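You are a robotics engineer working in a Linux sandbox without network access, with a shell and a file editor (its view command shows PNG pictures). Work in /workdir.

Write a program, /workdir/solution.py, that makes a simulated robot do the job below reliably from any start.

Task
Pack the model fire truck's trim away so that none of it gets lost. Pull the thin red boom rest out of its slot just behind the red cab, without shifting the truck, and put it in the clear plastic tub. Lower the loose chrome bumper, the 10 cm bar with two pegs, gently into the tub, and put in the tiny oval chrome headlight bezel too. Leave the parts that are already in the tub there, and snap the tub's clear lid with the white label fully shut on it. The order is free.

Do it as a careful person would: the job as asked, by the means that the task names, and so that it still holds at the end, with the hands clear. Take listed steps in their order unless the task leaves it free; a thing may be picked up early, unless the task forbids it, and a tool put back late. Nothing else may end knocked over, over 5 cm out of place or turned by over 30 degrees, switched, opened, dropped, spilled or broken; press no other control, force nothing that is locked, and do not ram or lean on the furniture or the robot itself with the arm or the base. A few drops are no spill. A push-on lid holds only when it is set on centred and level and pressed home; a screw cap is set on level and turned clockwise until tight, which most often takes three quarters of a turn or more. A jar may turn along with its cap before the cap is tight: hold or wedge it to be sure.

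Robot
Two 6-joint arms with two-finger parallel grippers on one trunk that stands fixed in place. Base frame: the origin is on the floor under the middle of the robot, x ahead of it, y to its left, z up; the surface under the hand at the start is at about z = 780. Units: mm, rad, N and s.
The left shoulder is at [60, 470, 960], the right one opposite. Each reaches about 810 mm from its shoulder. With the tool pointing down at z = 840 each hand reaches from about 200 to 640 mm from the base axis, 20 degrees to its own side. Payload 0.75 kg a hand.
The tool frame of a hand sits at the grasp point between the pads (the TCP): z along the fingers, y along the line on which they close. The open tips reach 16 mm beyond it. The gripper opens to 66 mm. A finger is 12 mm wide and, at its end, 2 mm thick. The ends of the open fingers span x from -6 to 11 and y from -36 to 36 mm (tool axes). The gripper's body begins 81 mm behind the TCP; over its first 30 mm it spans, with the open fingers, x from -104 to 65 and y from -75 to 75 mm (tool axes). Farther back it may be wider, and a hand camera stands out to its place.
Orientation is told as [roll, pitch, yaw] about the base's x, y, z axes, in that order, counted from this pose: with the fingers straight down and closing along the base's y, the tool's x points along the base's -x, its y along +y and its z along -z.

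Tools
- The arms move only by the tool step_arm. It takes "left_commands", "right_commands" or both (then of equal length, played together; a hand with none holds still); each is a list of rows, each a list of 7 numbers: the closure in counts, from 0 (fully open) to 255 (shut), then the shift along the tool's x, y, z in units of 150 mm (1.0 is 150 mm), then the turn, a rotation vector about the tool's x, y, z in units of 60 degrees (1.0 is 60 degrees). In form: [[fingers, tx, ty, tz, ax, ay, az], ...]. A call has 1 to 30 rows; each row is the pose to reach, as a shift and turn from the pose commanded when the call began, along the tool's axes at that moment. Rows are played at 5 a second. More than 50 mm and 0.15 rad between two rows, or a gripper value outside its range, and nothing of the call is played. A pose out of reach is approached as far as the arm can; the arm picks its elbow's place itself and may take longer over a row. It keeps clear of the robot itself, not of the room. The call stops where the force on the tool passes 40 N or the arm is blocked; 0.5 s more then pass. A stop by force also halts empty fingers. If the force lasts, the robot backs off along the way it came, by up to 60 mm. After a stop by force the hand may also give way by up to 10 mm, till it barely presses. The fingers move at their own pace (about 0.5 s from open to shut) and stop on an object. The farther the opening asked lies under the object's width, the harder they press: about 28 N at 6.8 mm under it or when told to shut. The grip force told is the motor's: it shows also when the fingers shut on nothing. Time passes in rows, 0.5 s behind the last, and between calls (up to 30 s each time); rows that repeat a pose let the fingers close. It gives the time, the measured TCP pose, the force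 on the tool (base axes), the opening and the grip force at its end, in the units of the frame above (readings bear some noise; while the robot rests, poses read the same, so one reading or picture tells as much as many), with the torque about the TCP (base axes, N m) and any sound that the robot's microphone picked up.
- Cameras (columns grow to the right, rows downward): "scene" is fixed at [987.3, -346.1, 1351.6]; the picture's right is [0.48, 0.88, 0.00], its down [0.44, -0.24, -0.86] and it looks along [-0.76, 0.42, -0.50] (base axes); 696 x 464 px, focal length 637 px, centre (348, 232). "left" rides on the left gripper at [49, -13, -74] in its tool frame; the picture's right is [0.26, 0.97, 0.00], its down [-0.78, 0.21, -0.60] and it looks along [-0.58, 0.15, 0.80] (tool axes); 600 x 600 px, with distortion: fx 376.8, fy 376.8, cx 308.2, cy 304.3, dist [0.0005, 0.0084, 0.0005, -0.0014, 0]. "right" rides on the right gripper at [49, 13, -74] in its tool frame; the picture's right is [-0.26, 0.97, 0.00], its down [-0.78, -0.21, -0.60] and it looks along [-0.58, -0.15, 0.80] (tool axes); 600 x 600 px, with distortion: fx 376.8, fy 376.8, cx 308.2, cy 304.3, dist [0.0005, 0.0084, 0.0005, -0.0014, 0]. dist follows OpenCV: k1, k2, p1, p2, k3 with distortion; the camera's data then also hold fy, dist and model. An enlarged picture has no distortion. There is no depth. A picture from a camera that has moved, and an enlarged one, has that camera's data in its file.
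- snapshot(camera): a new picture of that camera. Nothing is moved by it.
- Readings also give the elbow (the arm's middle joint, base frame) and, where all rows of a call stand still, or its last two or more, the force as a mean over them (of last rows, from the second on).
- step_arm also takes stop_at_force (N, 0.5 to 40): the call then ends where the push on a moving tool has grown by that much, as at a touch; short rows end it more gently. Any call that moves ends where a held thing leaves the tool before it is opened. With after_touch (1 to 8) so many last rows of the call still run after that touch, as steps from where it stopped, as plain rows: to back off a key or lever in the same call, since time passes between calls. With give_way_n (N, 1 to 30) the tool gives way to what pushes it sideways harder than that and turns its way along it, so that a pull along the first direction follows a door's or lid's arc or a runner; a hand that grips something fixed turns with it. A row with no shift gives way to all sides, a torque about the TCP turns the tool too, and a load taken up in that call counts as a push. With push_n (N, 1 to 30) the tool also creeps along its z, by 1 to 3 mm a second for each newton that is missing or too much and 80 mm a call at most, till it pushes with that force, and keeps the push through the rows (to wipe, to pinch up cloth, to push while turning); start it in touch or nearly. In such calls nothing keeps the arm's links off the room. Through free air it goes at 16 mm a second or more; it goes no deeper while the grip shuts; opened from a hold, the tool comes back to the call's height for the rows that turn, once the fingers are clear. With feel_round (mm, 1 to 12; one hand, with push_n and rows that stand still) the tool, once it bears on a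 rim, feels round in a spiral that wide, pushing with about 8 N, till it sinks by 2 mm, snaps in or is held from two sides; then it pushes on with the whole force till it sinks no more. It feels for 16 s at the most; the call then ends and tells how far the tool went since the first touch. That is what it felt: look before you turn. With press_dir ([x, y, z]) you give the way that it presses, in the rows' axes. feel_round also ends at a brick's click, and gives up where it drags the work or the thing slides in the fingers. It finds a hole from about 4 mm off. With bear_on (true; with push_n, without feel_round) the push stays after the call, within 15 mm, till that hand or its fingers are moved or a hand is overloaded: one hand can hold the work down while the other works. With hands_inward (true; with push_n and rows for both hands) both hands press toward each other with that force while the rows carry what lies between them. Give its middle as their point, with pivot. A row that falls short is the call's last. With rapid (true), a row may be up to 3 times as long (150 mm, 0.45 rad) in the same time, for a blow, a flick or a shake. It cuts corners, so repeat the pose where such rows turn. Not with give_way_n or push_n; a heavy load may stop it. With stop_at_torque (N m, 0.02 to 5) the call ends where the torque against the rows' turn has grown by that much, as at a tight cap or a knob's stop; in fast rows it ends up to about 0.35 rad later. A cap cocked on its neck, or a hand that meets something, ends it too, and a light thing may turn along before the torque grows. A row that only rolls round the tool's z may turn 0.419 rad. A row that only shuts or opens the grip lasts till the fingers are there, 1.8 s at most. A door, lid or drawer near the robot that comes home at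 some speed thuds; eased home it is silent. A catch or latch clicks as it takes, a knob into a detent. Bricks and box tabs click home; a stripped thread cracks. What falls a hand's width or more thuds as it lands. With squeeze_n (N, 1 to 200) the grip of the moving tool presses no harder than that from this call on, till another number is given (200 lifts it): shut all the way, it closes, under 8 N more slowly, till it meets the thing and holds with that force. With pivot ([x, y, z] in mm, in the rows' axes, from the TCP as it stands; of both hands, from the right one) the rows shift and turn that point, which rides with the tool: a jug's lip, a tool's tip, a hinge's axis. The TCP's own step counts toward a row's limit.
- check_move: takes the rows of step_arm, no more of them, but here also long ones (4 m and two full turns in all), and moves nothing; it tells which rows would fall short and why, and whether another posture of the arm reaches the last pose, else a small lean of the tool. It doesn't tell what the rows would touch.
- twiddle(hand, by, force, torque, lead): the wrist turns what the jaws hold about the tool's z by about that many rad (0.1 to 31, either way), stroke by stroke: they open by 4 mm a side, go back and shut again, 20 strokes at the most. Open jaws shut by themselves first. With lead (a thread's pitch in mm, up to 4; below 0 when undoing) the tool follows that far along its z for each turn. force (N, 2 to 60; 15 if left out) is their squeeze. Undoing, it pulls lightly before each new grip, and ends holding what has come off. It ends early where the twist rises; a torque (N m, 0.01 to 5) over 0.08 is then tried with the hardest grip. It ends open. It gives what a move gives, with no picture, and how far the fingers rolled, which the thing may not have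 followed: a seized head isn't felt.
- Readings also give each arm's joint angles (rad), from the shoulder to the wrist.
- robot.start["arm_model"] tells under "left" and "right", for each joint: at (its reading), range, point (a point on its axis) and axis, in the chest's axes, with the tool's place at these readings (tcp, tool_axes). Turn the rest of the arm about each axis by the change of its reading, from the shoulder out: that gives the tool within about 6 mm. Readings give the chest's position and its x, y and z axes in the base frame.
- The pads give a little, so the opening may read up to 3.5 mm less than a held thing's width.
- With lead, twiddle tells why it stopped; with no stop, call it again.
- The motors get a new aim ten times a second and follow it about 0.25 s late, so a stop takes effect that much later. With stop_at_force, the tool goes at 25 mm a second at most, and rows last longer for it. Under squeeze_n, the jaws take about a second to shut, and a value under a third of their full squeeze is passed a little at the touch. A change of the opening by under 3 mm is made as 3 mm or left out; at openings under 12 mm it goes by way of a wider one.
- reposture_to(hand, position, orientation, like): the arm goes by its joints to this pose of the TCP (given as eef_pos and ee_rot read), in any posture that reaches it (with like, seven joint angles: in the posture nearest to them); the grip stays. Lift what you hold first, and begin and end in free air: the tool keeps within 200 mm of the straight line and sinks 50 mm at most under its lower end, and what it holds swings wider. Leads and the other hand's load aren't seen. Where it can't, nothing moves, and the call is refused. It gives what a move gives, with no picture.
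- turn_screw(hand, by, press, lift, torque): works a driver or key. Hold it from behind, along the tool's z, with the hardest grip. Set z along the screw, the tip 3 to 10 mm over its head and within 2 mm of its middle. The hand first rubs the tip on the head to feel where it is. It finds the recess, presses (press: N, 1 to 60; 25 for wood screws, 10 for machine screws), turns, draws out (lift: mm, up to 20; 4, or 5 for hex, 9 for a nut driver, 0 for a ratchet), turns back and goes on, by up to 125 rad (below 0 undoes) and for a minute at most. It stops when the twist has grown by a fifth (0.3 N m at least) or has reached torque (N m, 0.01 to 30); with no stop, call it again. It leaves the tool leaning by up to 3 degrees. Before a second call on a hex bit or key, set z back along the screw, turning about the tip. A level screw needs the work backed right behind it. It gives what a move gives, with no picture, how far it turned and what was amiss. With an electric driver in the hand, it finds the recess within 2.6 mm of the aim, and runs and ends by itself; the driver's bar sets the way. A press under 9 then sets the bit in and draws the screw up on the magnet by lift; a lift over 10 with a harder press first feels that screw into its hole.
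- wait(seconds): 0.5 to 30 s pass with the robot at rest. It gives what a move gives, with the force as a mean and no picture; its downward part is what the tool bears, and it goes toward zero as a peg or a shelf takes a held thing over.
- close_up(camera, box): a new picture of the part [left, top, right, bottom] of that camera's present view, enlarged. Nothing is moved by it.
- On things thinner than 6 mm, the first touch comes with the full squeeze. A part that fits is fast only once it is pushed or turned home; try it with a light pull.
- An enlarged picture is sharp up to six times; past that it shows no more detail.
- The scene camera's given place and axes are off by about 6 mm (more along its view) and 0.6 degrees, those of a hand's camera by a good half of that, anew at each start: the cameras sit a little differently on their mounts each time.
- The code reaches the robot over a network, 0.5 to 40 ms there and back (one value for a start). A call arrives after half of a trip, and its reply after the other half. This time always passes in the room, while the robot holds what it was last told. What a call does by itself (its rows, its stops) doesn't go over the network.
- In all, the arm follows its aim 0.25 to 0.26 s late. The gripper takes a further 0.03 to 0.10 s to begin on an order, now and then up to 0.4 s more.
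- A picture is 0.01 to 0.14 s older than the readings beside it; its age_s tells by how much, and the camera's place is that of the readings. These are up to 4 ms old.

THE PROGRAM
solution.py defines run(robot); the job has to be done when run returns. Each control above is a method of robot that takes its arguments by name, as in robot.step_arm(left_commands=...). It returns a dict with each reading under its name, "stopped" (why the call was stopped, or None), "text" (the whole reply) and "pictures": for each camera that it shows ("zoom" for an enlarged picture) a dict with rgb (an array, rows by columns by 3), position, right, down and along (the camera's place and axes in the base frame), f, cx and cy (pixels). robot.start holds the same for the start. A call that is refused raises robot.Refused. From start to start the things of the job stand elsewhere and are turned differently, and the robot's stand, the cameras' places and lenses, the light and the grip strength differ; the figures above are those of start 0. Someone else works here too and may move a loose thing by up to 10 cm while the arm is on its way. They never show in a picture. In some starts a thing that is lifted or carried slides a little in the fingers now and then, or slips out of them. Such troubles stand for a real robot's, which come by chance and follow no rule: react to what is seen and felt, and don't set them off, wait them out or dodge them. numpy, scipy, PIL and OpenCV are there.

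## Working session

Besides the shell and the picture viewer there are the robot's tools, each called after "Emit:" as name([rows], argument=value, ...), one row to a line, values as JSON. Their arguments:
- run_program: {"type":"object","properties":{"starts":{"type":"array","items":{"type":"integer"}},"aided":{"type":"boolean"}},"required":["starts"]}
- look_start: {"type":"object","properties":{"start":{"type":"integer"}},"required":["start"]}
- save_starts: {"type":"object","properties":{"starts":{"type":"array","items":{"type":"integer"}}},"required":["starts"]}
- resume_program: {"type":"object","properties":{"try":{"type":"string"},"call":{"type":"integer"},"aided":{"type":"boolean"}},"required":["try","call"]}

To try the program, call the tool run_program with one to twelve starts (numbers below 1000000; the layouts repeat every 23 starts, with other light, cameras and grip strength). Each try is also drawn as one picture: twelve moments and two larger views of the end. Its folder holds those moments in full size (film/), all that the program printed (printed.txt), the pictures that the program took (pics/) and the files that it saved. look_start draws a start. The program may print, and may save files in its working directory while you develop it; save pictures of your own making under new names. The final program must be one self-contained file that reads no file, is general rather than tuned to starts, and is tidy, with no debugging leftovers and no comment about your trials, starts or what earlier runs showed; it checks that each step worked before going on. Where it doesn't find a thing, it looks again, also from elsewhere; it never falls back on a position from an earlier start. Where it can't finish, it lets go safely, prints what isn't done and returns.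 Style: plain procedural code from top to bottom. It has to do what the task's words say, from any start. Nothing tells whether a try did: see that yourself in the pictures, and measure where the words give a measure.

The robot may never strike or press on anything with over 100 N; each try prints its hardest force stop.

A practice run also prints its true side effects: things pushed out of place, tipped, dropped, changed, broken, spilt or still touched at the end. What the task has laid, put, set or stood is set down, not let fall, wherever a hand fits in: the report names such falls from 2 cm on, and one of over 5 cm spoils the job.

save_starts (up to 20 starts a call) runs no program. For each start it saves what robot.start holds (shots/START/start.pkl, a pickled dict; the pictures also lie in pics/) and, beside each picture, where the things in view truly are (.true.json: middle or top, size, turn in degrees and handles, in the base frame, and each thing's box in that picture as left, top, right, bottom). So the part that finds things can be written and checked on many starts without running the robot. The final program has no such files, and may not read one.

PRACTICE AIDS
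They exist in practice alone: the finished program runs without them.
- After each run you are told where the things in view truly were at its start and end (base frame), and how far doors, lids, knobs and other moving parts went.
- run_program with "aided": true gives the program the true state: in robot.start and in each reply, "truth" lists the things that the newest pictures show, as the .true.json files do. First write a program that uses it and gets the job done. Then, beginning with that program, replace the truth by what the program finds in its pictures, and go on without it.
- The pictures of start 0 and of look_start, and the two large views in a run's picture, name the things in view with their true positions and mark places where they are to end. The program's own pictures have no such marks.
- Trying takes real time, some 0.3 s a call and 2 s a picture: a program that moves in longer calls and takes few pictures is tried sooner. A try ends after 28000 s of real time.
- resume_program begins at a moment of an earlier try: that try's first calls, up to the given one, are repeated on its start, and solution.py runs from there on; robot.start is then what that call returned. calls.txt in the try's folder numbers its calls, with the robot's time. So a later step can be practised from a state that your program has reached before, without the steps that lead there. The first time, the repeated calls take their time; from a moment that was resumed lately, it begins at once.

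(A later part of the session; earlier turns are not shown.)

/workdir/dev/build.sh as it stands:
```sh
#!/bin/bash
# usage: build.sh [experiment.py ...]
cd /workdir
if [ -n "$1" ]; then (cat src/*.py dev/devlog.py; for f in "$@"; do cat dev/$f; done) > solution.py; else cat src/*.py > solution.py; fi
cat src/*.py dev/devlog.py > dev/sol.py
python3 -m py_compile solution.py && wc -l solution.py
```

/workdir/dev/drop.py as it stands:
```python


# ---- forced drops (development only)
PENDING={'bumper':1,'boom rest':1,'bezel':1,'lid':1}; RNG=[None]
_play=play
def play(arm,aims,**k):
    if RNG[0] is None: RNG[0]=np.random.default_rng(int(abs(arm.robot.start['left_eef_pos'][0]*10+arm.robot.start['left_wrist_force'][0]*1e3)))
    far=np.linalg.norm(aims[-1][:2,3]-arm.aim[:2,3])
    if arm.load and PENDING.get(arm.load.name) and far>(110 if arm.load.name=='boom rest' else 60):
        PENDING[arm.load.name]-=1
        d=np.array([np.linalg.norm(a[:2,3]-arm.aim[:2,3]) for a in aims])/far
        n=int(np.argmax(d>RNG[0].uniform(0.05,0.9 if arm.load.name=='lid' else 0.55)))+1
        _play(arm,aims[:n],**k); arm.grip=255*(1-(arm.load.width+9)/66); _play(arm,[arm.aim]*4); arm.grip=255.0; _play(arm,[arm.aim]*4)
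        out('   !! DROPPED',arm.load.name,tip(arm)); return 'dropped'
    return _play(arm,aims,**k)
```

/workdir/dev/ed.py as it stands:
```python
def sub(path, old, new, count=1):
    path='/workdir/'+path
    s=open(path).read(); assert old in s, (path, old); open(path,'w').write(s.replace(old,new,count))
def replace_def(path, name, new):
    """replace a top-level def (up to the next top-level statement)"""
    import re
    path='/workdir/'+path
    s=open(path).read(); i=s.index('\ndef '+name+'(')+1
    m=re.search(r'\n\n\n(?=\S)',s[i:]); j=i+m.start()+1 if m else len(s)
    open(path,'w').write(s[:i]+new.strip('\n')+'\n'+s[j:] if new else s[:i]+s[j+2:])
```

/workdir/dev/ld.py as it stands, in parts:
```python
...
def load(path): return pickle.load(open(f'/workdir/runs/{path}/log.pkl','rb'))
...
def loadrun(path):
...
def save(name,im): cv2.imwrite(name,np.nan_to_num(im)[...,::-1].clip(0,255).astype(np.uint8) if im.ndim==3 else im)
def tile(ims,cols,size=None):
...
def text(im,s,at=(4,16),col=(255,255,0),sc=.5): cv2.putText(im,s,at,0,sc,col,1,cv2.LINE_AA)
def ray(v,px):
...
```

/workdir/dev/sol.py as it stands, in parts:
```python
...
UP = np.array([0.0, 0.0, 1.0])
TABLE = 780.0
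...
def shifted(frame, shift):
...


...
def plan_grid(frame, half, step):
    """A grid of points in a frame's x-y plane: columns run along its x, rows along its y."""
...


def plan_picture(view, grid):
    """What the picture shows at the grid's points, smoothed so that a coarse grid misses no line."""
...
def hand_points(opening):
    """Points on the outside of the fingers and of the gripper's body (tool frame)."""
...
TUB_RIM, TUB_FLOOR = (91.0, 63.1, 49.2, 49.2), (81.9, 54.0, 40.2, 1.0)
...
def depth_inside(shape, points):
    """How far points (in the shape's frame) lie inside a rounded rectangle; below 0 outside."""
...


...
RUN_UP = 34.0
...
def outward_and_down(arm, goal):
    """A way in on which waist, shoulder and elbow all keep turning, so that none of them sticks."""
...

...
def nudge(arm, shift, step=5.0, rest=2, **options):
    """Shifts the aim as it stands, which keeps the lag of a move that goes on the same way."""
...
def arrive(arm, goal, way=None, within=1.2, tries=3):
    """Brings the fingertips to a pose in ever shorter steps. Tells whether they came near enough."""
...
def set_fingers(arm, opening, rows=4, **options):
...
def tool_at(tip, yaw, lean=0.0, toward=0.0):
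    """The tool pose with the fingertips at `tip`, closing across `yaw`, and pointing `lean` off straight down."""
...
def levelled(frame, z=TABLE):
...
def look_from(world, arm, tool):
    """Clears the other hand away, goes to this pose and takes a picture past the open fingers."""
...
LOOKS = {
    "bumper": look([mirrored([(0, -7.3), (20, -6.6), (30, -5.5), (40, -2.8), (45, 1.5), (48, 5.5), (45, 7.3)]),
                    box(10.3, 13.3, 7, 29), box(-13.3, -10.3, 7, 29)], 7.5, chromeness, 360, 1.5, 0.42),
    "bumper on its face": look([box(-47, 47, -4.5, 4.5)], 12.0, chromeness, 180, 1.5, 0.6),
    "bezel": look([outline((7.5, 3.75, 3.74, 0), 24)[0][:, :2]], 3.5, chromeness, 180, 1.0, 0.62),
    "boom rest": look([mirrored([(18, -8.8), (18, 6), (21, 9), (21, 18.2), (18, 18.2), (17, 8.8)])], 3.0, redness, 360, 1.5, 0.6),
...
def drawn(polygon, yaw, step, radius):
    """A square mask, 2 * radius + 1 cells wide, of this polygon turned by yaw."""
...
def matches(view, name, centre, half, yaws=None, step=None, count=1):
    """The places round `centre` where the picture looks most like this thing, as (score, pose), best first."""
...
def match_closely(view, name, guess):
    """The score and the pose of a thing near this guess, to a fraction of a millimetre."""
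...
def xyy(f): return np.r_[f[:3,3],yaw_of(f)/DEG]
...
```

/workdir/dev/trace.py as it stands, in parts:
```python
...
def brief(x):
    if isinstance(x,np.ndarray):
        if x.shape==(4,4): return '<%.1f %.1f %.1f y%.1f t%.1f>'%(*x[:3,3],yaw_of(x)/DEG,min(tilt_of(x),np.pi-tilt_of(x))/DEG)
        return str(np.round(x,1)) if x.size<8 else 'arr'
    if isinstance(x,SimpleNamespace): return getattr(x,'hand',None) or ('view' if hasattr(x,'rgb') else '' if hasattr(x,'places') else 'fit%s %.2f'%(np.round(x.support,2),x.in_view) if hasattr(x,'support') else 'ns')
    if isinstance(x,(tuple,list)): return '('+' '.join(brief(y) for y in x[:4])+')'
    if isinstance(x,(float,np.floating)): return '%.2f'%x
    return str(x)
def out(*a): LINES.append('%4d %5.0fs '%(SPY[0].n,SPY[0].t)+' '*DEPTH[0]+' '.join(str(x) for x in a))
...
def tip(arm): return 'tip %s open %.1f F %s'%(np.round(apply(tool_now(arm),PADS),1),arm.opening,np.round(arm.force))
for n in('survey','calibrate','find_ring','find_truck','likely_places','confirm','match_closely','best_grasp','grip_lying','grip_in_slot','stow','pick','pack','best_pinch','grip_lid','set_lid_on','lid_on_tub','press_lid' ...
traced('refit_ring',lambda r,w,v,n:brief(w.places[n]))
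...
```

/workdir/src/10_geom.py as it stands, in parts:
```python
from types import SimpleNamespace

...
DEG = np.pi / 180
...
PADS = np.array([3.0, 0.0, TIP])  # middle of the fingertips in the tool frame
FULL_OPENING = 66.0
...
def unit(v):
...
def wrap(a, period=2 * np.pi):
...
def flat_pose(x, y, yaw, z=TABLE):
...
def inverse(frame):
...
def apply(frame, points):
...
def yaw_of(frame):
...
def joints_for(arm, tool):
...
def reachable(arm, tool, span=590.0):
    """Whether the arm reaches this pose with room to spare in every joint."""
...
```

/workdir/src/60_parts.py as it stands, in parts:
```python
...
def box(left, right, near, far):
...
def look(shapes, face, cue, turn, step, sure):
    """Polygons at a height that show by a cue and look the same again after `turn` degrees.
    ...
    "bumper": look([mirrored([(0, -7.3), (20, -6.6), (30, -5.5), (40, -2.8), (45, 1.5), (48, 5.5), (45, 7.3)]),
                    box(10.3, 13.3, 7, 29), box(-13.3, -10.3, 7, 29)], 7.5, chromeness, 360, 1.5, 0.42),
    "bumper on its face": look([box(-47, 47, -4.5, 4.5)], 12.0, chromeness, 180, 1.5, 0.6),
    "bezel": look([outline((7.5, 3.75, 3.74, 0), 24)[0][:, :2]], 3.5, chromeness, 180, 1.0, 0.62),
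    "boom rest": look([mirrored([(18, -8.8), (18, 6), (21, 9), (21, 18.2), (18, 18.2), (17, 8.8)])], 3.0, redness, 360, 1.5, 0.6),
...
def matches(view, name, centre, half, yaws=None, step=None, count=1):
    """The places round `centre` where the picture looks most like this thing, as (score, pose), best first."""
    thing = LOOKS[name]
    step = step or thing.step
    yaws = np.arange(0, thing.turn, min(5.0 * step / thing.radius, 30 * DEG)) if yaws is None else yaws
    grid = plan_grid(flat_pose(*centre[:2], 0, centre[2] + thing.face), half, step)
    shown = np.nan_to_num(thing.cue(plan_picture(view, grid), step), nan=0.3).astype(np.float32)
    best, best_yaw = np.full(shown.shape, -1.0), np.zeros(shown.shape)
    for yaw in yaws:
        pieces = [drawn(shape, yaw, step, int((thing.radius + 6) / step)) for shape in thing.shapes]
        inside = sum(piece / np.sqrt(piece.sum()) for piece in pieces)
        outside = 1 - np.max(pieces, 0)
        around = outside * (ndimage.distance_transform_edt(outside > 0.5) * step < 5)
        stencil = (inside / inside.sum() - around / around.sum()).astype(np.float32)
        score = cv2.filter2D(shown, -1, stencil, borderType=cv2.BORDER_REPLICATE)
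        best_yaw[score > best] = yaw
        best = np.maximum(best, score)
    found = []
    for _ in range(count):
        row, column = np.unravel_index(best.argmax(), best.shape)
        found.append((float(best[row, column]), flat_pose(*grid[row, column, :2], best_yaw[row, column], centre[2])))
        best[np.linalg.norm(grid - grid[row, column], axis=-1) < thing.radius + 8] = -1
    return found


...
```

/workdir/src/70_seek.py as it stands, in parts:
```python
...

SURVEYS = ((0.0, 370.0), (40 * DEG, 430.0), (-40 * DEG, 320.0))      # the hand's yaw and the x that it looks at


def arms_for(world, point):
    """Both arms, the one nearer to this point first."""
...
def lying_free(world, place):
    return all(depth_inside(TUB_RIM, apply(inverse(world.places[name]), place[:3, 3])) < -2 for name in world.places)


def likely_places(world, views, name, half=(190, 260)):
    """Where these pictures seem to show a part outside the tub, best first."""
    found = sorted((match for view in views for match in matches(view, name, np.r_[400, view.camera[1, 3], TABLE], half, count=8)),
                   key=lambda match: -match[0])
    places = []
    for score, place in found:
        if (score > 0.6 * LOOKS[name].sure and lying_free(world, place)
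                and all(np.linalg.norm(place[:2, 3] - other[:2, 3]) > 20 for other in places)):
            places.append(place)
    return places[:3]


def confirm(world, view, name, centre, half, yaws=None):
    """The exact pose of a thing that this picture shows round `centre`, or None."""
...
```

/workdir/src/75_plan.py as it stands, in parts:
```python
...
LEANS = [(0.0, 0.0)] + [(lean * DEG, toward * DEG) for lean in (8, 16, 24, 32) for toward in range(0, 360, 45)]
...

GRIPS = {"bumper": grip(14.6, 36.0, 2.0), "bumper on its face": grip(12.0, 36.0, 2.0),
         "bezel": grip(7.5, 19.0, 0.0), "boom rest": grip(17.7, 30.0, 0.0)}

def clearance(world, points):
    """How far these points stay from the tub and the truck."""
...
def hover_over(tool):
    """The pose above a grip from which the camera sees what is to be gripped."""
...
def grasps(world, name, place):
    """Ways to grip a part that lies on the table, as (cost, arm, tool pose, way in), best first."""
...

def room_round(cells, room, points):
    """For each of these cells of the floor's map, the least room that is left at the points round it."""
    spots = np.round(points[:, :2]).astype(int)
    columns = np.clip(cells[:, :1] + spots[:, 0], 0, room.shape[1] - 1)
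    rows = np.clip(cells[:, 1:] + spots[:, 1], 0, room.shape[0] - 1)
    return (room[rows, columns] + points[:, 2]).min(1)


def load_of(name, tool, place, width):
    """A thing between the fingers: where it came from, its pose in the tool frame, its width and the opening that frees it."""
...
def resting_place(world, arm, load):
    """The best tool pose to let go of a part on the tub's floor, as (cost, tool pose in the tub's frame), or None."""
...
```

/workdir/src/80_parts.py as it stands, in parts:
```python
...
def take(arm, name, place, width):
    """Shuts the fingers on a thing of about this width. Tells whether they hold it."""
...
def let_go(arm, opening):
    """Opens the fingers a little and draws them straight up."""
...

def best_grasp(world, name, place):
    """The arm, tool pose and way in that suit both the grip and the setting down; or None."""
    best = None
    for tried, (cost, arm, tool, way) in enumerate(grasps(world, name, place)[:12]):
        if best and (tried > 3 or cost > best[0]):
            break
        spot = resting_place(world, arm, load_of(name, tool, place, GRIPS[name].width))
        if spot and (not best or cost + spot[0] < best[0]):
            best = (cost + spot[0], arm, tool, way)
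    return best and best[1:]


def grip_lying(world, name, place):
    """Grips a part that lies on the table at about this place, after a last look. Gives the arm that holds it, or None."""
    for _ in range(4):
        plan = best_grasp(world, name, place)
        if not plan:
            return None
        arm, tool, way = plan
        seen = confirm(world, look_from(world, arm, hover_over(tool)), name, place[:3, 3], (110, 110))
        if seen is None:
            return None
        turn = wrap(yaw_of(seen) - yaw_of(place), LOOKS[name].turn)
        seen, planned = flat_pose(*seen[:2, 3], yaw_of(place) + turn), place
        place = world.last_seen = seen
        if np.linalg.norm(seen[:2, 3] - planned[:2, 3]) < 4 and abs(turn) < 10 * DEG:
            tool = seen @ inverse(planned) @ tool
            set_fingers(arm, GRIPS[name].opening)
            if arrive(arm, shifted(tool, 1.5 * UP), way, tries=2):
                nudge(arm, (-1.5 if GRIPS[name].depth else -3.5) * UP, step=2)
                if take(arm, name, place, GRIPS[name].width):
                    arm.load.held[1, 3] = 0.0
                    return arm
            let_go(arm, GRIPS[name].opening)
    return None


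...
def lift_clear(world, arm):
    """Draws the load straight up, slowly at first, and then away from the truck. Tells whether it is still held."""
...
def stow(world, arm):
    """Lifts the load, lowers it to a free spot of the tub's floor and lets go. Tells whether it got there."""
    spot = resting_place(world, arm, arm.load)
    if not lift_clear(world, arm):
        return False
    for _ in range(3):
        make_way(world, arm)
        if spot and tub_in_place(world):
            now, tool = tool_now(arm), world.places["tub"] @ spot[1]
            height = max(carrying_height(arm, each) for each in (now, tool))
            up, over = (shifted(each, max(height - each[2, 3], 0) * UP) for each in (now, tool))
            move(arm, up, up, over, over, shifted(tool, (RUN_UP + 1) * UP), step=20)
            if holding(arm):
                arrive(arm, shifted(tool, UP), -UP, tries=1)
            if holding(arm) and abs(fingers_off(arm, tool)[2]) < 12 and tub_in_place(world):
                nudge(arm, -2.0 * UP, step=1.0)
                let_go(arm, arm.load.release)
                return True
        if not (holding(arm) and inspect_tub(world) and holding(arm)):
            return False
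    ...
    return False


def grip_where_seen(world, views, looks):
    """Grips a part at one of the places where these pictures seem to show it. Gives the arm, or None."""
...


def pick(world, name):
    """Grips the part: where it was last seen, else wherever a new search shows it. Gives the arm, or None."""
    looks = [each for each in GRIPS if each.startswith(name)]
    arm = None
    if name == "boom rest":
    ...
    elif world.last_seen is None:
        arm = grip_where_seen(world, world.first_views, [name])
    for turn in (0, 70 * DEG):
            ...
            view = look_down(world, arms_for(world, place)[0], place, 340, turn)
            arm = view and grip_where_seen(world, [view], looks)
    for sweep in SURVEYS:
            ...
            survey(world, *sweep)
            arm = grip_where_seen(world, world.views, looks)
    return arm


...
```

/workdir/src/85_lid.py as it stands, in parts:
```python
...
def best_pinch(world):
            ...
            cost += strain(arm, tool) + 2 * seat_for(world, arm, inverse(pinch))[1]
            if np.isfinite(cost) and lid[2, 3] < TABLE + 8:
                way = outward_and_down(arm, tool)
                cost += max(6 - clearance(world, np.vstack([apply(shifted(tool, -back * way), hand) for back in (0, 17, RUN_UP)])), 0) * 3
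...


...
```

```bash
cd /workdir/dev; cat > t34.py <<'EOF'
from ld import *
import sys,re
# per-piece contrast of bumper close-ups
def pieces(view,name,place):
    thing=LOOKS[name]; step=0.5; r=int((thing.radius+6)/step)
    grid=plan_grid(shifted(place,thing.face*UP),(thing.radius+16,)*2,step)
    shown=np.nan_to_num(thing.cue(plan_picture(view,grid),step),nan=0.3)
    c=shown.shape[0]//2; shown=shown[c-r:c+r+1,c-r:c+r+1]
    P=[drawn(s,0,step,r) for s in thing.shapes]; outside=1-np.max(P,0)
    o=[]
    for p in P:
        around=outside*(ndimage.distance_transform_edt(p<0.5)*step<5)
        o.append((shown*p).sum()/p.sum()-(shown*around).sum()/around.sum())
    return np.array(o),shown
ims=[]
for run in sys.argv[1:]:
    R=loadrun(run)
    for i,v in enumerate(R.V):
        if v.tag=='grip_lying' and v.dist.any()==False and v.focal[0]<1500:
            c,d=ray(v,(300,300)); p=c+d*(TABLE+7.5-c[2])/d[2]; p[2]=TABLE
            s,g=matches(v,'bumper',p,(70,70))[0]
            s,g=match_closely(v,'bumper',g)
            if s>0.3:
                o,sh=pieces(v,'bumper',g); print(run,i,'%.2f'%s,o,xyy(g).round())
                im=np.dstack([sh*255]*3).astype(np.uint8).copy(); text(im,'%.2f'%s); ims.append(im)
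save('m1.png',tile(ims[:48],8,180))
EOF
python3 t34.py 028_start15 028_start12 027_start8 027_start10 027_start11 027_start9 027_start6 2>&1 | tail -70
```

```text
028_start15 22 0.57 [0.53 0.62 0.63] [433. 202. 780.  33.]
028_start15 25 0.59 [0.52 0.59 0.62] [409. 256. 780.  -8.]
028_start15 29 0.51 [0.44 0.51 0.63] [411. 167. 780.  -8.]
028_start15 31 0.38 [0.27 0.41 0.57] [409. 159. 780.  -8.]
028_start15 39 0.43 [ 0.56 -0.01 -0.03] [ 513. -672.  780.   90.]
028_start15 41 0.45 [ 0.67 -0.01 -0.03] [ 512. -636.  780.   90.]
028_start15 43 0.42 [0.59 0.   0.  ] [ 511. -637.  780.   90.]
028_start15 45 0.40 [0.58 0.   0.01] [ 512. -637.  780.   91.]
028_start15 53 0.43 [ 0.64 -0.01 -0.04] [ 512. -635.  780.   90.]
028_start15 55 0.39 [0.57 0.01 0.  ] [ 512. -656.  780.   91.]
028_start15 57 0.44 [ 0.66 -0.03 -0.01] [ 512. -637.  780.   90.]
028_start15 59 0.45 [ 0.68 -0.04 -0.04] [ 512. -636.  780.   90.]
028_start15 61 0.41 [0.6  0.   0.01] [ 511. -636.  780.   91.]
028_start15 63 0.40 [0.58 0.   0.01] [ 511. -637.  780.   91.]
028_start15 65 0.39 [0.42 0.   0.01] [ 511. -699.  780.   90.]
028_start15 67 0.41 [0.58 0.   0.01] [ 512. -638.  780.   91.]
028_start15 77 0.37 [0.53 0.01 0.01] [ 341. -336.  780.  179.]
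028_start15 78 0.35 [ 0.51 -0.    0.  ] [ 370. -337.  780. -180.]
028_start15 80 0.48 [0.39 0.52 0.6 ] [410. 159. 780.  -8.]
028_start15 82 0.45 [0.35 0.47 0.57] [409. 150. 780.  -8.]
028_start15 84 0.36 [0.55 0.01 0.01] [ 345. -336.  780.  179.]
028_start15 85 0.36 [0.51 0.   0.01] [ 382. -337.  780.  179.]
028_start15 87 0.38 [0.55 0.   0.  ] [ 348. -336.  780.  179.]
028_start15 97 0.50 [0.42 0.55 0.6 ] [409. 150. 780.  -8.]
028_start15 99 0.46 [0.37 0.48 0.56] [408. 142. 780.  -8.]
028_start15 101 0.44 [0.35 0.5  0.6 ] [407. 142. 780.  -8.]
028_start15 103 0.48 [0.36 0.61 0.63] [407. 134. 780.  -5.]
028_start15 105 0.39 [0.56 0.01 0.  ] [ 306. -354.  780.  171.]
028_start15 106 0.36 [0.52 0.   0.  ] [ 340. -360.  780.  170.]
028_start15 108 0.35 [0.5  0.01 0.  ] [ 305. -358.  780.   -8.]
028_start15 109 0.34 [ 0.49 -0.    0.  ] [ 327. -357.  780.  174.]
028_start15 110 0.35 [0.5 0.  0. ] [ 306. -358.  780.   -7.]
028_start15 112 0.36 [0.52 0.01 0.01] [ 301. -353.  780.  171.]
028_start15 114 0.36 [0.52 0.01 0.01] [ 309. -355.  780.  173.]
028_start15 124 0.45 [0.35 0.51 0.6 ] [406. 134. 780.  -5.]
028_start15 126 0.46 [0.37 0.54 0.58] [406. 126. 780.  -5.]
028_start15 128 0.38 [0.55 0.01 0.01] [ 333. -333.  780. -177.]
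028_start15 129 0.36 [0.52 0.   0.  ] [ 364. -332.  780. -178.]
028_start15 131 0.35 [0.5  0.   0.01] [ 329. -333.  780. -177.]
028_start15 132 0.33 [0.5 0.  0. ] [ 360. -334.  780.    5.]
028_start15 134 0.38 [0.56 0.01 0.  ] [ 341. -332.  780. -177.]
028_start15 136 0.37 [0.54 0.01 0.01] [ 340. -332.  780. -177.]
028_start15 146 0.35 [ 0.51 -0.    0.01] [ 339. -352.  780.    0.]
028_start15 148 0.33 [ 0.48 -0.    0.  ] [ 307. -352.  780.    1.]
028_start15 150 0.38 [0.55 0.   0.01] [ 329. -346.  780.  179.]
028_start15 152 0.36 [0.53 0.   0.01] [ 327. -346.  780.  179.]
028_start15 154 0.35 [0.51 0.   0.01] [ 326. -346.  780.  179.]
028_start12 22 0.59 [0.54 0.65 0.67] [ 376.  313.  780. -179.]
028_start12 25 0.58 [0.57 0.62 0.51] [356. 227. 780. 155.]
027_start8 22 0.33 [0.27 0.37 0.37] [333. 221. 780. -58.]
027_start8 30 0.57 [0.54 0.54 0.59] [334. 220. 780. -58.]
027_start10 21 0.55 [0.49 0.5  0.7 ] [398.  21. 780. 126.]
027_start10 23 0.38 [0.45 0.26 0.08] [346.  44. 780. 127.]
027_start10 28 0.55 [0.51 0.52 0.63] [346.  44. 780. 127.]
027_start11 22 0.38 [0.33 0.44 0.42] [378. 343. 780. 173.]
027_start11 30 0.52 [0.44 0.62 0.65] [378. 341. 780. 172.]
027_start9 22 0.62 [0.58 0.48 0.64] [296. 246. 780. -63.]
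027_start6 22 0.56 [0.54 0.48 0.55] [ 378.  288.  780. -106.]
027_start6 24 0.56 [0.56 0.46 0.54] [ 378.  288.  780. -106.]
```

```bash
cd /workdir; cat > /tmp/e2.py <<'EOF'
import sys; sys.path.insert(0,'dev')
from ed import *
# looks
sub('src/60_parts.py','''    "bumper on its face": look([box(-47, 47, -4.5, 4.5)], 12.0, chromeness, 180, 1.5, 0.6),
''','')
sub('src/60_parts.py','chromeness, 360, 1.5, 0.42)','chromeness, 360, 1.5, 0.36)')
sub('src/60_parts.py','''        inside = sum(piece / np.sqrt(piece.sum()) for piece in pieces)
        outside = 1 - np.max(pieces, 0)
        around = outside * (ndimage.distance_transform_edt(outside > 0.5) * step < 5)
        stencil = (inside / inside.sum() - around / around.sum()).astype(np.float32)
        score = cv2.filter2D(shown, -1, stencil, borderType=cv2.BORDER_REPLICATE)
''','''        score = 1.0
        for piece in pieces:
            around = (1 - np.max(pieces, 0)) * (ndimage.distance_transform_edt(piece < 0.5) * step < 5)
            stencil = (piece / piece.sum() - around / around.sum()).astype(np.float32)
            contrast = cv2.filter2D(shown, -1, stencil, borderType=cv2.BORDER_REPLICATE)
            score = score * np.maximum(contrast, 0) ** (1 / len(pieces))
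''')
sub('src/60_parts.py','''    """The places round `centre` where the picture looks most like this thing, as (score, pose), best first."""''',
'''    """The places round `centre` where each piece of this thing stands out best, as (score, pose), best first."""''')
EOF
python3 /tmp/e2.py; dev/build.sh trace.py; cd dev; cat > t35.py <<'EOF'
from ld import *
import sys
for run in sys.argv[1:]:
    R=loadrun(run)
    V=[v for v in R.V if v.tag=='survey'][:6]
    t=time.time()
    F=sorted((m for v in V for m in matches(v,'bumper',np.r_[400,v.camera[1,3],TABLE],(190,260),count=8)),key=lambda m:-m[0])
    t=time.time()-t
    P=[]
    for s,p in F:
        if all(np.linalg.norm(p[:2,3]-q[:2,3])>20 for _,q in P): P.append((s,p))
    print(run,'%.1fs'%t,' '.join('%.2f(%d,%d)'%(s,*p[:2,3]) for s,p in P[:4]))
EOF
python3 t35.py 022_start{0,1,2,3,4,5} 027_start{6,7,8,9,10,11} 028_start{12,13,14,15}
```

```text
1728 solution.py
022_start0 5.6s 0.45(372,190) 0.16(538,-416) 0.16(298,-151) 0.16(420,-132)
022_start1 5.5s 0.46(466,218) 0.18(348,117) 0.18(550,-416) 0.16(480,-344)
022_start2 5.3s 0.50(360,217) 0.18(228,361) 0.16(546,-418) 0.16(426,-139)
022_start3 5.4s 0.46(319,276) 0.18(540,-417) 0.16(415,-130) 0.16(471,-349)
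022_start4 5.1s 0.47(384,204) 0.16(543,-374) 0.15(472,-297) 0.15(346,84)
022_start5 4.8s 0.46(366,238) 0.17(547,-414) 0.16(477,-345) 0.15(349,99)
027_start6 4.7s 0.41(378,283) 0.16(552,-415) 0.16(427,-135) 0.15(483,-347)
027_start7 5.4s 0.47(360,272) 0.17(549,-416) 0.17(340,260) 0.16(436,-140)
027_start8 5.6s 0.46(337,291) 0.18(414,91) 0.17(553,-419) 0.16(483,-350)
027_start9 5.9s 0.43(295,246) 0.17(546,-419) 0.16(312,-178) 0.16(366,-197)
027_start10 5.5s 0.44(397,20) 0.18(412,-96) 0.16(427,-335) 0.15(478,105)
027_start11 5.3s 0.43(390,249) 0.20(367,-26) 0.19(589,96) 0.17(540,-418)
028_start12 5.5s 0.43(373,314) 0.20(432,-27) 0.16(424,-131) 0.16(544,-418)
028_start13 5.3s 0.50(324,301) 0.19(436,-144) 0.17(358,-26) 0.17(543,-420)
028_start14 5.1s 0.51(441,299) 0.17(552,-414) 0.16(214,-9) 0.16(483,-347)
028_start15 5.8s 0.43(432,201) 0.19(549,-367) 0.16(421,-149) 0.16(478,-299)
```

```bash
cd /workdir; cat > /tmp/e3.py <<'EOF'
import sys; sys.path.insert(0,'dev')
from ed import *
replace_def('src/75_plan.py','grip','''def grip(width, opening, depth=0.0, offset=0.0, turn=0.0):
    """A part's width between the fingers, their opening before they shut, their tips' height and their place on it."""
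    return SimpleNamespace(width=width, opening=opening, depth=depth, spot=flat_pose(0, offset, turn * DEG, 0))
''')
sub('src/75_plan.py','''GRIPS = {"bumper": grip(14.6, 36.0, 2.0), "bumper on its face": grip(12.0, 36.0, 2.0),
         "bezel": grip(7.5, 19.0, 0.0), "boom rest": grip(17.7, 30.0, 0.0)}''',
'''# Each part is gripped across its middle; where there is no room for that, by its pegs or its ends.
GRIPS = {"bumper": (grip(14.6, 27.0, depth=2.0), grip(26.6, 38.0, offset=20.0, turn=90)),
         "bezel": (grip(7.5, 19.0), grip(15.0, 26.0, turn=90)),
         "boom rest": (grip(17.7, 30.0), grip(36.0, 47.0, turn=90))}''')
replace_def('src/75_plan.py','grasps','''def grasps(world, arm, place, grip):
    """This arm's ways to make a grip on a part that lies on the table, each with its cost, tool pose and way in."""
    hand, open_hand, spot = hand_points(grip.opening), hand_points(FULL_OPENING), place @ grip.spot
    for yaw, (lean, toward) in product((yaw_of(spot), yaw_of(spot) + np.pi), LEANS):
        tool = tool_at(spot[:3, 3], yaw, lean, yaw + toward)
        slope = abs(tool[2, 1])
        tool = shifted(tool, (max(grip.depth, slope * grip.width / 2) + 5 * abs(tool[2, 0])) * UP)
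        if slope < 0.3 and reachable(arm, tool) and reachable(arm, hover_over(tool)):
            for straight, way in enumerate((outward_and_down(arm, tool), tool[:3, 2])):
                path = [apply(shifted(tool, -back * way), hand) for back in (0, 12, 24, RUN_UP)]
                gap = clearance(world, np.vstack(path + [apply(hover_over(tool), open_hand)]))
                cost = lean / (8 * DEG) + 12 * slope + 2 * straight + 0.3 * abs(joints_for(arm, tool)[5])
                if gap > -2:
                    yield SimpleNamespace(cost=cost + 1.5 * max(7 - gap, 0), arm=arm, grip=grip, tool=tool, way=way)
''')
sub('src/10_geom.py','from types import SimpleNamespace','from itertools import product\nfrom types import SimpleNamespace')
replace_def('src/80_parts.py','best_grasp','''def best_grasp(world, name, place):
    """The grasp that best suits both the picking up and the setting down in the tub; or None."""
    plans = []
    for (far, arm), (rank, grip) in product(enumerate(arms_for(world, world.places["tub"][:3, 3])), enumerate(GRIPS[name])):
        for plan in sorted(grasps(world, arm, place, grip), key=lambda each: each.cost)[:4]:
            plan.cost += 20 * far + 9 * rank
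            plans.append(plan)
    best = None
    for plan in sorted(plans, key=lambda each: each.cost):
        if not best or plan.cost < best.cost:
            spot = resting_place(world, plan.arm, load_of(name, plan.tool, place, plan.grip.width))
            plan.cost += spot[0] if spot else 100
            best = plan if not best or plan.cost < best.cost else best
    return best
''')
replace_def('src/80_parts.py','grip_lying','''def grip_lying(world, name, place):
    """Grips a part that lies on the table at about this place, after a last look. Gives the arm that holds it, or None."""
    for _ in range(4):
        plan = best_grasp(world, name, place)
        seen = plan and confirm(world, look_from(world, plan.arm, hover_over(plan.tool)), name, place[:3, 3], (110, 110))
        if seen is None:
            return None
        arm, grip, planned = plan.arm, plan.grip, place
        turn = wrap(yaw_of(seen) - yaw_of(planned), LOOKS[name].turn)
        place = world.last_seen = flat_pose(*seen[:2, 3], yaw_of(planned) + turn)
        if np.linalg.norm(place[:2, 3] - planned[:2, 3]) < 4 and abs(turn) < 10 * DEG:
            set_fingers(arm, grip.opening)
            if arrive(arm, shifted(place @ inverse(planned) @ plan.tool, 1.5 * UP), plan.way, tries=2):
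                nudge(arm, (grip.depth - 3.5) * UP, step=2)
                if take(arm, name, place, grip.width):
                    arm.load.held[1, 3] = 0.0
                    return arm
            let_go(arm, grip.opening)
    return None
''')
replace_def('src/80_parts.py','grip_where_seen','''def grip_where_seen(world, views, name):
    """Grips a part at one of the places where these pictures seem to show it. Gives the arm, or None."""
    for place in likely_places(world, views, name):
        arm = grip_lying(world, name, place)
        if arm:
            return arm
    return None
''')
sub('src/80_parts.py','''    looks = [each for each in GRIPS if each.startswith(name)]
''','')
sub('src/80_parts.py','world.first_views, [name])','world.first_views, name)')
sub('src/80_parts.py','[view], looks)','[view], name)')
sub('src/80_parts.py','world.views, looks)','world.views, name)')
# relay
sub('src/80_parts.py','''    if not lift_clear(world, arm):
        return False
    for _ in range(3):''','''    if not lift_clear(world, arm):
        return False
    if not spot:
        way = world.places["tub"][:3, 3] - levelled(arm.load.source)[:3, 3]
        arm.load.source = shifted(arm.load.source, unit(way) * np.clip(np.linalg.norm(way) - 190, 0, 120))
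        return False
    for _ in range(3):''')
sub('src/80_parts.py','''    """Lifts the load, lowers it to a free spot of the tub's floor and lets go. Tells whether it got there."""''',
'''    """Lifts the load, lowers it to a free spot of the tub's floor and lets go. Tells whether it got there.

    A load that this arm can't bring to the tub is to be put back nearer to it, for the other arm."""''')
sub('src/70_seek.py','''    return all(depth_inside(TUB_RIM, apply(inverse(world.places[name]), place[:3, 3])) < -2 for name in world.places)''',
'''    """Whether a place lies neither in the tub nor on the lid."""
    return all(depth_inside(shape, apply(inverse(world.places[name]), place[:3, 3])) < 0
               for name, shape in (("tub", TUB_FLOOR), ("lid", TUB_RIM)))''')
sub('src/70_seek.py','''        if (score > 0.6 * LOOKS[name].sure and lying_free(world, place)
''','''        if (score > 0.6 * LOOKS[name].sure and lying_free(world, place)
                and np.linalg.norm(place[:3, 3] - world.places["tub"][:3, 3]) < WORK_AREA
''')
sub('src/70_seek.py','''SURVEYS = ((0.0, 370.0), (40 * DEG, 430.0), (-40 * DEG, 320.0))      # the hand's yaw and the x that it looks at
''','''SURVEYS = ((0.0, 370.0), (40 * DEG, 430.0), (-40 * DEG, 320.0))      # the hand's yaw and the x that it looks at
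WORK_AREA = 490.0               # loose parts are sought this far round the tub
''')
sub('src/85_lid.py','''            if np.isfinite(cost) and lid[2, 3] < TABLE + 8:
''','''            cost += 3 * max(TABLE - apply(tool, hand)[:, 2].min(), 0)
            if np.isfinite(cost) and lid[2, 3] < TABLE + 8:
''')
open('dev/drop.py','w').write('''

# ---- forced drops (development only)
PENDING={'bumper':1,'boom rest':1,'bezel':1,'lid':1}; RNG=[None]; GONE={}
_play=play
def play(arm,aims,**k):
    if RNG[0] is None: RNG[0]=np.random.default_rng(int(abs(arm.robot.start['left_eef_pos'][0]*10+arm.robot.start['left_wrist_force'][0]*1e3)))
    if arm.load and PENDING.get(arm.load.name):
        name=arm.load.name; src=arm.load.source[:2,3]; total=np.linalg.norm(WORLD[0].places['tub'][:2,3]-src)
        lo,hi={'boom rest':(75,total-80),'lid':(5,total*.9)}.get(name,(0.5*(total-70),total-65))
        at=GONE.setdefault(name,RNG[0].uniform(lo,max(hi,lo+1)))
        d=np.array([np.linalg.norm((a@arm.load.held)[:2,3]-src) for a in aims])
        if d.max()>at:
            PENDING[name]-=1; n=int(np.argmax(d>at))+1
            _play(arm,aims[:n],**k); arm.grip=255*(1-(arm.load.width+9)/66); _play(arm,[arm.aim]*4); arm.grip=255.0; _play(arm,[arm.aim]*4)
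            out('   !! DROPPED',name,tip(arm)); return 'dropped'
    return _play(arm,aims,**k)
''')
sub('dev/trace.py',"'view' if hasattr(x,'rgb')","'view' if hasattr(x,'rgb') else '%s c%.1f w%.0f %s %s'%(x.arm.hand,x.cost,x.grip.width,brief(x.tool),brief(x.way)) if hasattr(x,'way')")
EOF
python3 /tmp/e3.py; dev/build.sh trace.py drop.py; cd dev; cat > t36.py <<'EOF'
from ld import *
R=loadrun('028_start15')
w=SimpleNamespace(arms=R.arms,places=dict(tub=flat_pose(380,80,0),lid=flat_pose(380,-100,0)),truck=flat_pose(638,103,0),taken=[e for e in R.L if e['tag']=='taken'][0]['taken'])
for name,ys in(('bumper',(300,176,167,160,152,144)),('bezel',(300,160,150,145,139)),('boom rest',(200,155,145))):
  for y in ys:
    for yaw in (0,45,180) if name!='bezel' else (0,45,90):
        t=time.time(); p=best_grasp(w,name,flat_pose(390,y,yaw*DEG)); t=time.time()-t
        print(name,y,yaw,'%.1fs'%t,p and '%s cost %.1f w %.0f lean %.0f slope %.2f z %.1f'%(p.arm.hand,p.cost,p.grip.width,np.arccos(-p.tool[2,2])/DEG,abs(p.tool[2,1]),apply(p.tool,PADS)[2]),p and p.way)
EOF
python3 t36.py
```

```text
1752 solution.py
bumper 300 0 13.3s left cost 3.7 w 15 lean 0 slope 0.00 z 782.0 [ 0.62 -0.14 -0.77]
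bumper 300 45 13.9s left cost 3.9 w 15 lean 0 slope 0.00 z 782.0 [ 0.62 -0.14 -0.77]
bumper 300 180 15.5s left cost 4.3 w 15 lean 0 slope 0.00 z 782.0 [ 0.62 -0.14 -0.77]
bumper 176 0 14.5s left cost 6.3 w 15 lean 8 slope 0.14 z 782.0 [ 0.57 -0.29 -0.77]
bumper 176 45 14.2s left cost 8.8 w 15 lean 16 slope 0.00 z 783.4 [ 0.57 -0.28 -0.77]
bumper 176 180 11.4s left cost 7.3 w 15 lean 8 slope 0.14 z 782.0 [ 0.57 -0.29 -0.77]
bumper 167 0 24.0s left cost 11.4 w 27 lean 0 slope 0.00 z 780.0 [ 0.57 -0.28 -0.77]
bumper 167 45 30.2s left cost 15.5 w 27 lean 16 slope 0.00 z 781.4 [ 0.56 -0.3  -0.77]
bumper 167 180 13.1s left cost 13.2 w 15 lean 16 slope 0.28 z 782.0 [ 0.57 -0.29 -0.77]
bumper 160 0 11.3s left cost 11.4 w 27 lean 0 slope 0.00 z 780.0 [ 0.57 -0.29 -0.77]
bumper 160 45 26.7s left cost 18.6 w 27 lean 16 slope 0.19 z 783.6 [ 0.56 -0.3  -0.77]
bumper 160 180 13.8s left cost 23.2 w 15 lean 16 slope 0.28 z 782.0 [ 0.56 -0.3  -0.77]
bumper 152 0 10.2s left cost 11.4 w 27 lean 0 slope 0.00 z 780.0 [ 0.57 -0.3  -0.77]
bumper 152 45 16.1s left cost 24.2 w 27 lean 24 slope 0.29 z 785.3 [ 0.56 -0.31 -0.77]
bumper 152 180 0.1s None None
bumper 144 0 11.6s left cost 13.7 w 27 lean 8 slope 0.00 z 780.7 [ 0.56 -0.3  -0.77]
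bumper 144 45 8.7s left cost 36.2 w 27 lean 24 slope 0.29 z 785.3 [ 0.56 -0.32 -0.77]
bumper 144 180 0.1s None None
bezel 300 0 0.2s left cost 0.6 w 8 lean 0 slope 0.00 z 780.0 [ 0.62 -0.14 -0.77]
bezel 300 45 0.3s left cost 0.8 w 8 lean 0 slope 0.00 z 780.0 [ 0.62 -0.14 -0.77]
bezel 300 90 0.3s left cost 0.7 w 8 lean 0 slope 0.00 z 780.0 [ 0.62 -0.15 -0.77]
bezel 160 0 0.4s left cost 12.1 w 15 lean 16 slope 0.00 z 781.4 [ 0.56 -0.31 -0.77]
bezel 160 45 1.9s left cost 9.6 w 8 lean 24 slope 0.29 z 782.5 [ 0.56 -0.31 -0.77]
bezel 160 90 1.6s left cost 3.6 w 8 lean 16 slope 0.00 z 781.4 [ 0.56 -0.31 -0.77]
bezel 150 0 0.4s left cost 13.5 w 15 lean 24 slope 0.00 z 782.0 [ 0.56 -0.31 -0.77]
bezel 150 45 0.1s None None
bezel 150 90 1.7s left cost 5.2 w 8 lean 24 slope 0.00 z 782.0 [ 0.56 -0.31 -0.77]
bezel 145 0 0.5s left cost 20.5 w 15 lean 24 slope 0.00 z 782.0 [ 0.56 -0.32 -0.77]
bezel 145 45 0.1s None None
bezel 145 90 1.6s left cost 12.2 w 8 lean 24 slope 0.00 z 782.0 [ 0.56 -0.32 -0.77]
bezel 139 0 0.1s None None
bezel 139 45 0.1s None None
bezel 139 90 0.1s None None
boom rest 200 0 0.4s left cost 0.7 w 18 lean 0 slope 0.00 z 780.0 [ 0.58 -0.27 -0.77]
boom rest 200 45 0.9s left cost 0.9 w 18 lean 0 slope 0.00 z 780.0 [ 0.58 -0.26 -0.77]
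boom rest 200 180 0.5s left cost 0.7 w 18 lean 0 slope 0.00 z 780.0 [ 0.58 -0.27 -0.77]
boom rest 155 0 5.0s left cost 12.8 w 36 lean 16 slope 0.00 z 781.4 [ 0.56 -0.31 -0.77]
boom rest 155 45 0.1s None None
boom rest 155 180 4.1s left cost 12.8 w 36 lean 16 slope 0.00 z 781.4 [ 0.56 -0.31 -0.77]
boom rest 145 0 5.2s left cost 21.4 w 36 lean 24 slope 0.00 z 782.0 [ 0.56 -0.32 -0.77]
boom rest 145 45 0.1s None None
boom rest 145 180 4.4s left cost 21.4 w 36 lean 24 slope 0.00 z 782.0 [ 0.56 -0.32 -0.77]
```

```bash
cd /workdir; cat > /tmp/e4.py <<'EOF'
import sys; sys.path.insert(0,'dev')
from ed import *
sub('src/75_plan.py','''"bezel": (grip(7.5, 19.0), grip(15.0, 26.0, turn=90)),''','''"bezel": (grip(7.5, 19.0), grip(15.0, 26.0, turn=90), grip(11.0, 22.0, turn=35), grip(11.0, 22.0, turn=-35)),''')
sub('src/75_plan.py','by its pegs or its ends.','by its pegs, its ends or askew.')
sub('src/75_plan.py','if gap > -2:','if gap > -4:')
sub('src/80_parts.py','20 * far + 9 * rank','20 * far + 9 * min(rank, 1)')
replace_def('src/75_plan.py','room_round','''def room_round(cells, room, points):
    """For each of these cells of the floor's map, the least room that is left at the points round it.

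    A point's third number is the room that it has on top of the map's."""
    x, y, extra = np.unique(np.round(points).astype(int), axis=0).T
    wide = np.pad(room.astype(np.float32), 100, mode="edge")
    spots = (cells[:, 1:] + 100) * wide.shape[1] + cells[:, :1] + 100 + (y * wide.shape[1] + x)
    return (wide.take(spots, mode="clip") + extra.astype(np.float32)).min(1)
''')
EOF
python3 /tmp/e4.py; dev/build.sh trace.py drop.py; cd dev; sed -i 's/(300,176,167,160,152,144)/(300,160)/; s/(200,155,145)/(155,)/; s/(300,160,150,145,139)/(150,145,139)/' t36.py; python3 t36.py
```

```text
1754 solution.py
bumper 300 0 4.5s left cost 3.8 w 15 lean 0 slope 0.00 z 782.0 [ 0.62 -0.14 -0.77]
bumper 300 45 4.3s left cost 4.0 w 15 lean 0 slope 0.00 z 782.0 [ 0.62 -0.14 -0.77]
bumper 300 180 3.6s left cost 4.3 w 15 lean 0 slope 0.00 z 782.0 [ 0.62 -0.14 -0.77]
bumper 160 0 3.4s left cost 11.8 w 27 lean 0 slope 0.00 z 780.0 [ 0.57 -0.29 -0.77]
bumper 160 45 4.9s left cost 18.9 w 27 lean 16 slope 0.19 z 783.6 [ 0.56 -0.3  -0.77]
bumper 160 180 4.0s left cost 23.6 w 15 lean 16 slope 0.28 z 782.0 [ 0.56 -0.3  -0.77]
bezel 150 0 0.3s left cost 13.5 w 15 lean 24 slope 0.00 z 782.0 [ 0.56 -0.31 -0.77]
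bezel 150 45 0.8s left cost 18.2 w 11 lean 32 slope 0.00 z 782.6 [ 0.56 -0.31 -0.77]
bezel 150 90 1.0s left cost 5.2 w 8 lean 24 slope 0.00 z 782.0 [ 0.56 -0.31 -0.77]
bezel 145 0 0.4s left cost 20.5 w 15 lean 24 slope 0.00 z 782.0 [ 0.56 -0.32 -0.77]
bezel 145 45 0.7s left cost 25.7 w 11 lean 32 slope 0.00 z 782.6 [ 0.56 -0.31 -0.77]
bezel 145 90 0.8s left cost 12.2 w 8 lean 24 slope 0.00 z 782.0 [ 0.56 -0.32 -0.77]
bezel 139 0 0.4s left cost 29.5 w 15 lean 24 slope 0.00 z 782.0 [ 0.55 -0.32 -0.77]
bezel 139 45 0.2s None None
bezel 139 90 0.7s left cost 21.2 w 8 lean 24 slope 0.00 z 782.0 [ 0.55 -0.32 -0.77]
boom rest 155 0 0.6s left cost 12.8 w 36 lean 16 slope 0.00 z 781.4 [ 0.56 -0.31 -0.77]
boom rest 155 45 1.1s left cost 23.9 w 18 lean 24 slope 0.29 z 784.0 [ 0.56 -0.31 -0.77]
boom rest 155 180 0.6s left cost 12.8 w 36 lean 16 slope 0.00 z 781.4 [ 0.56 -0.31 -0.77]
```

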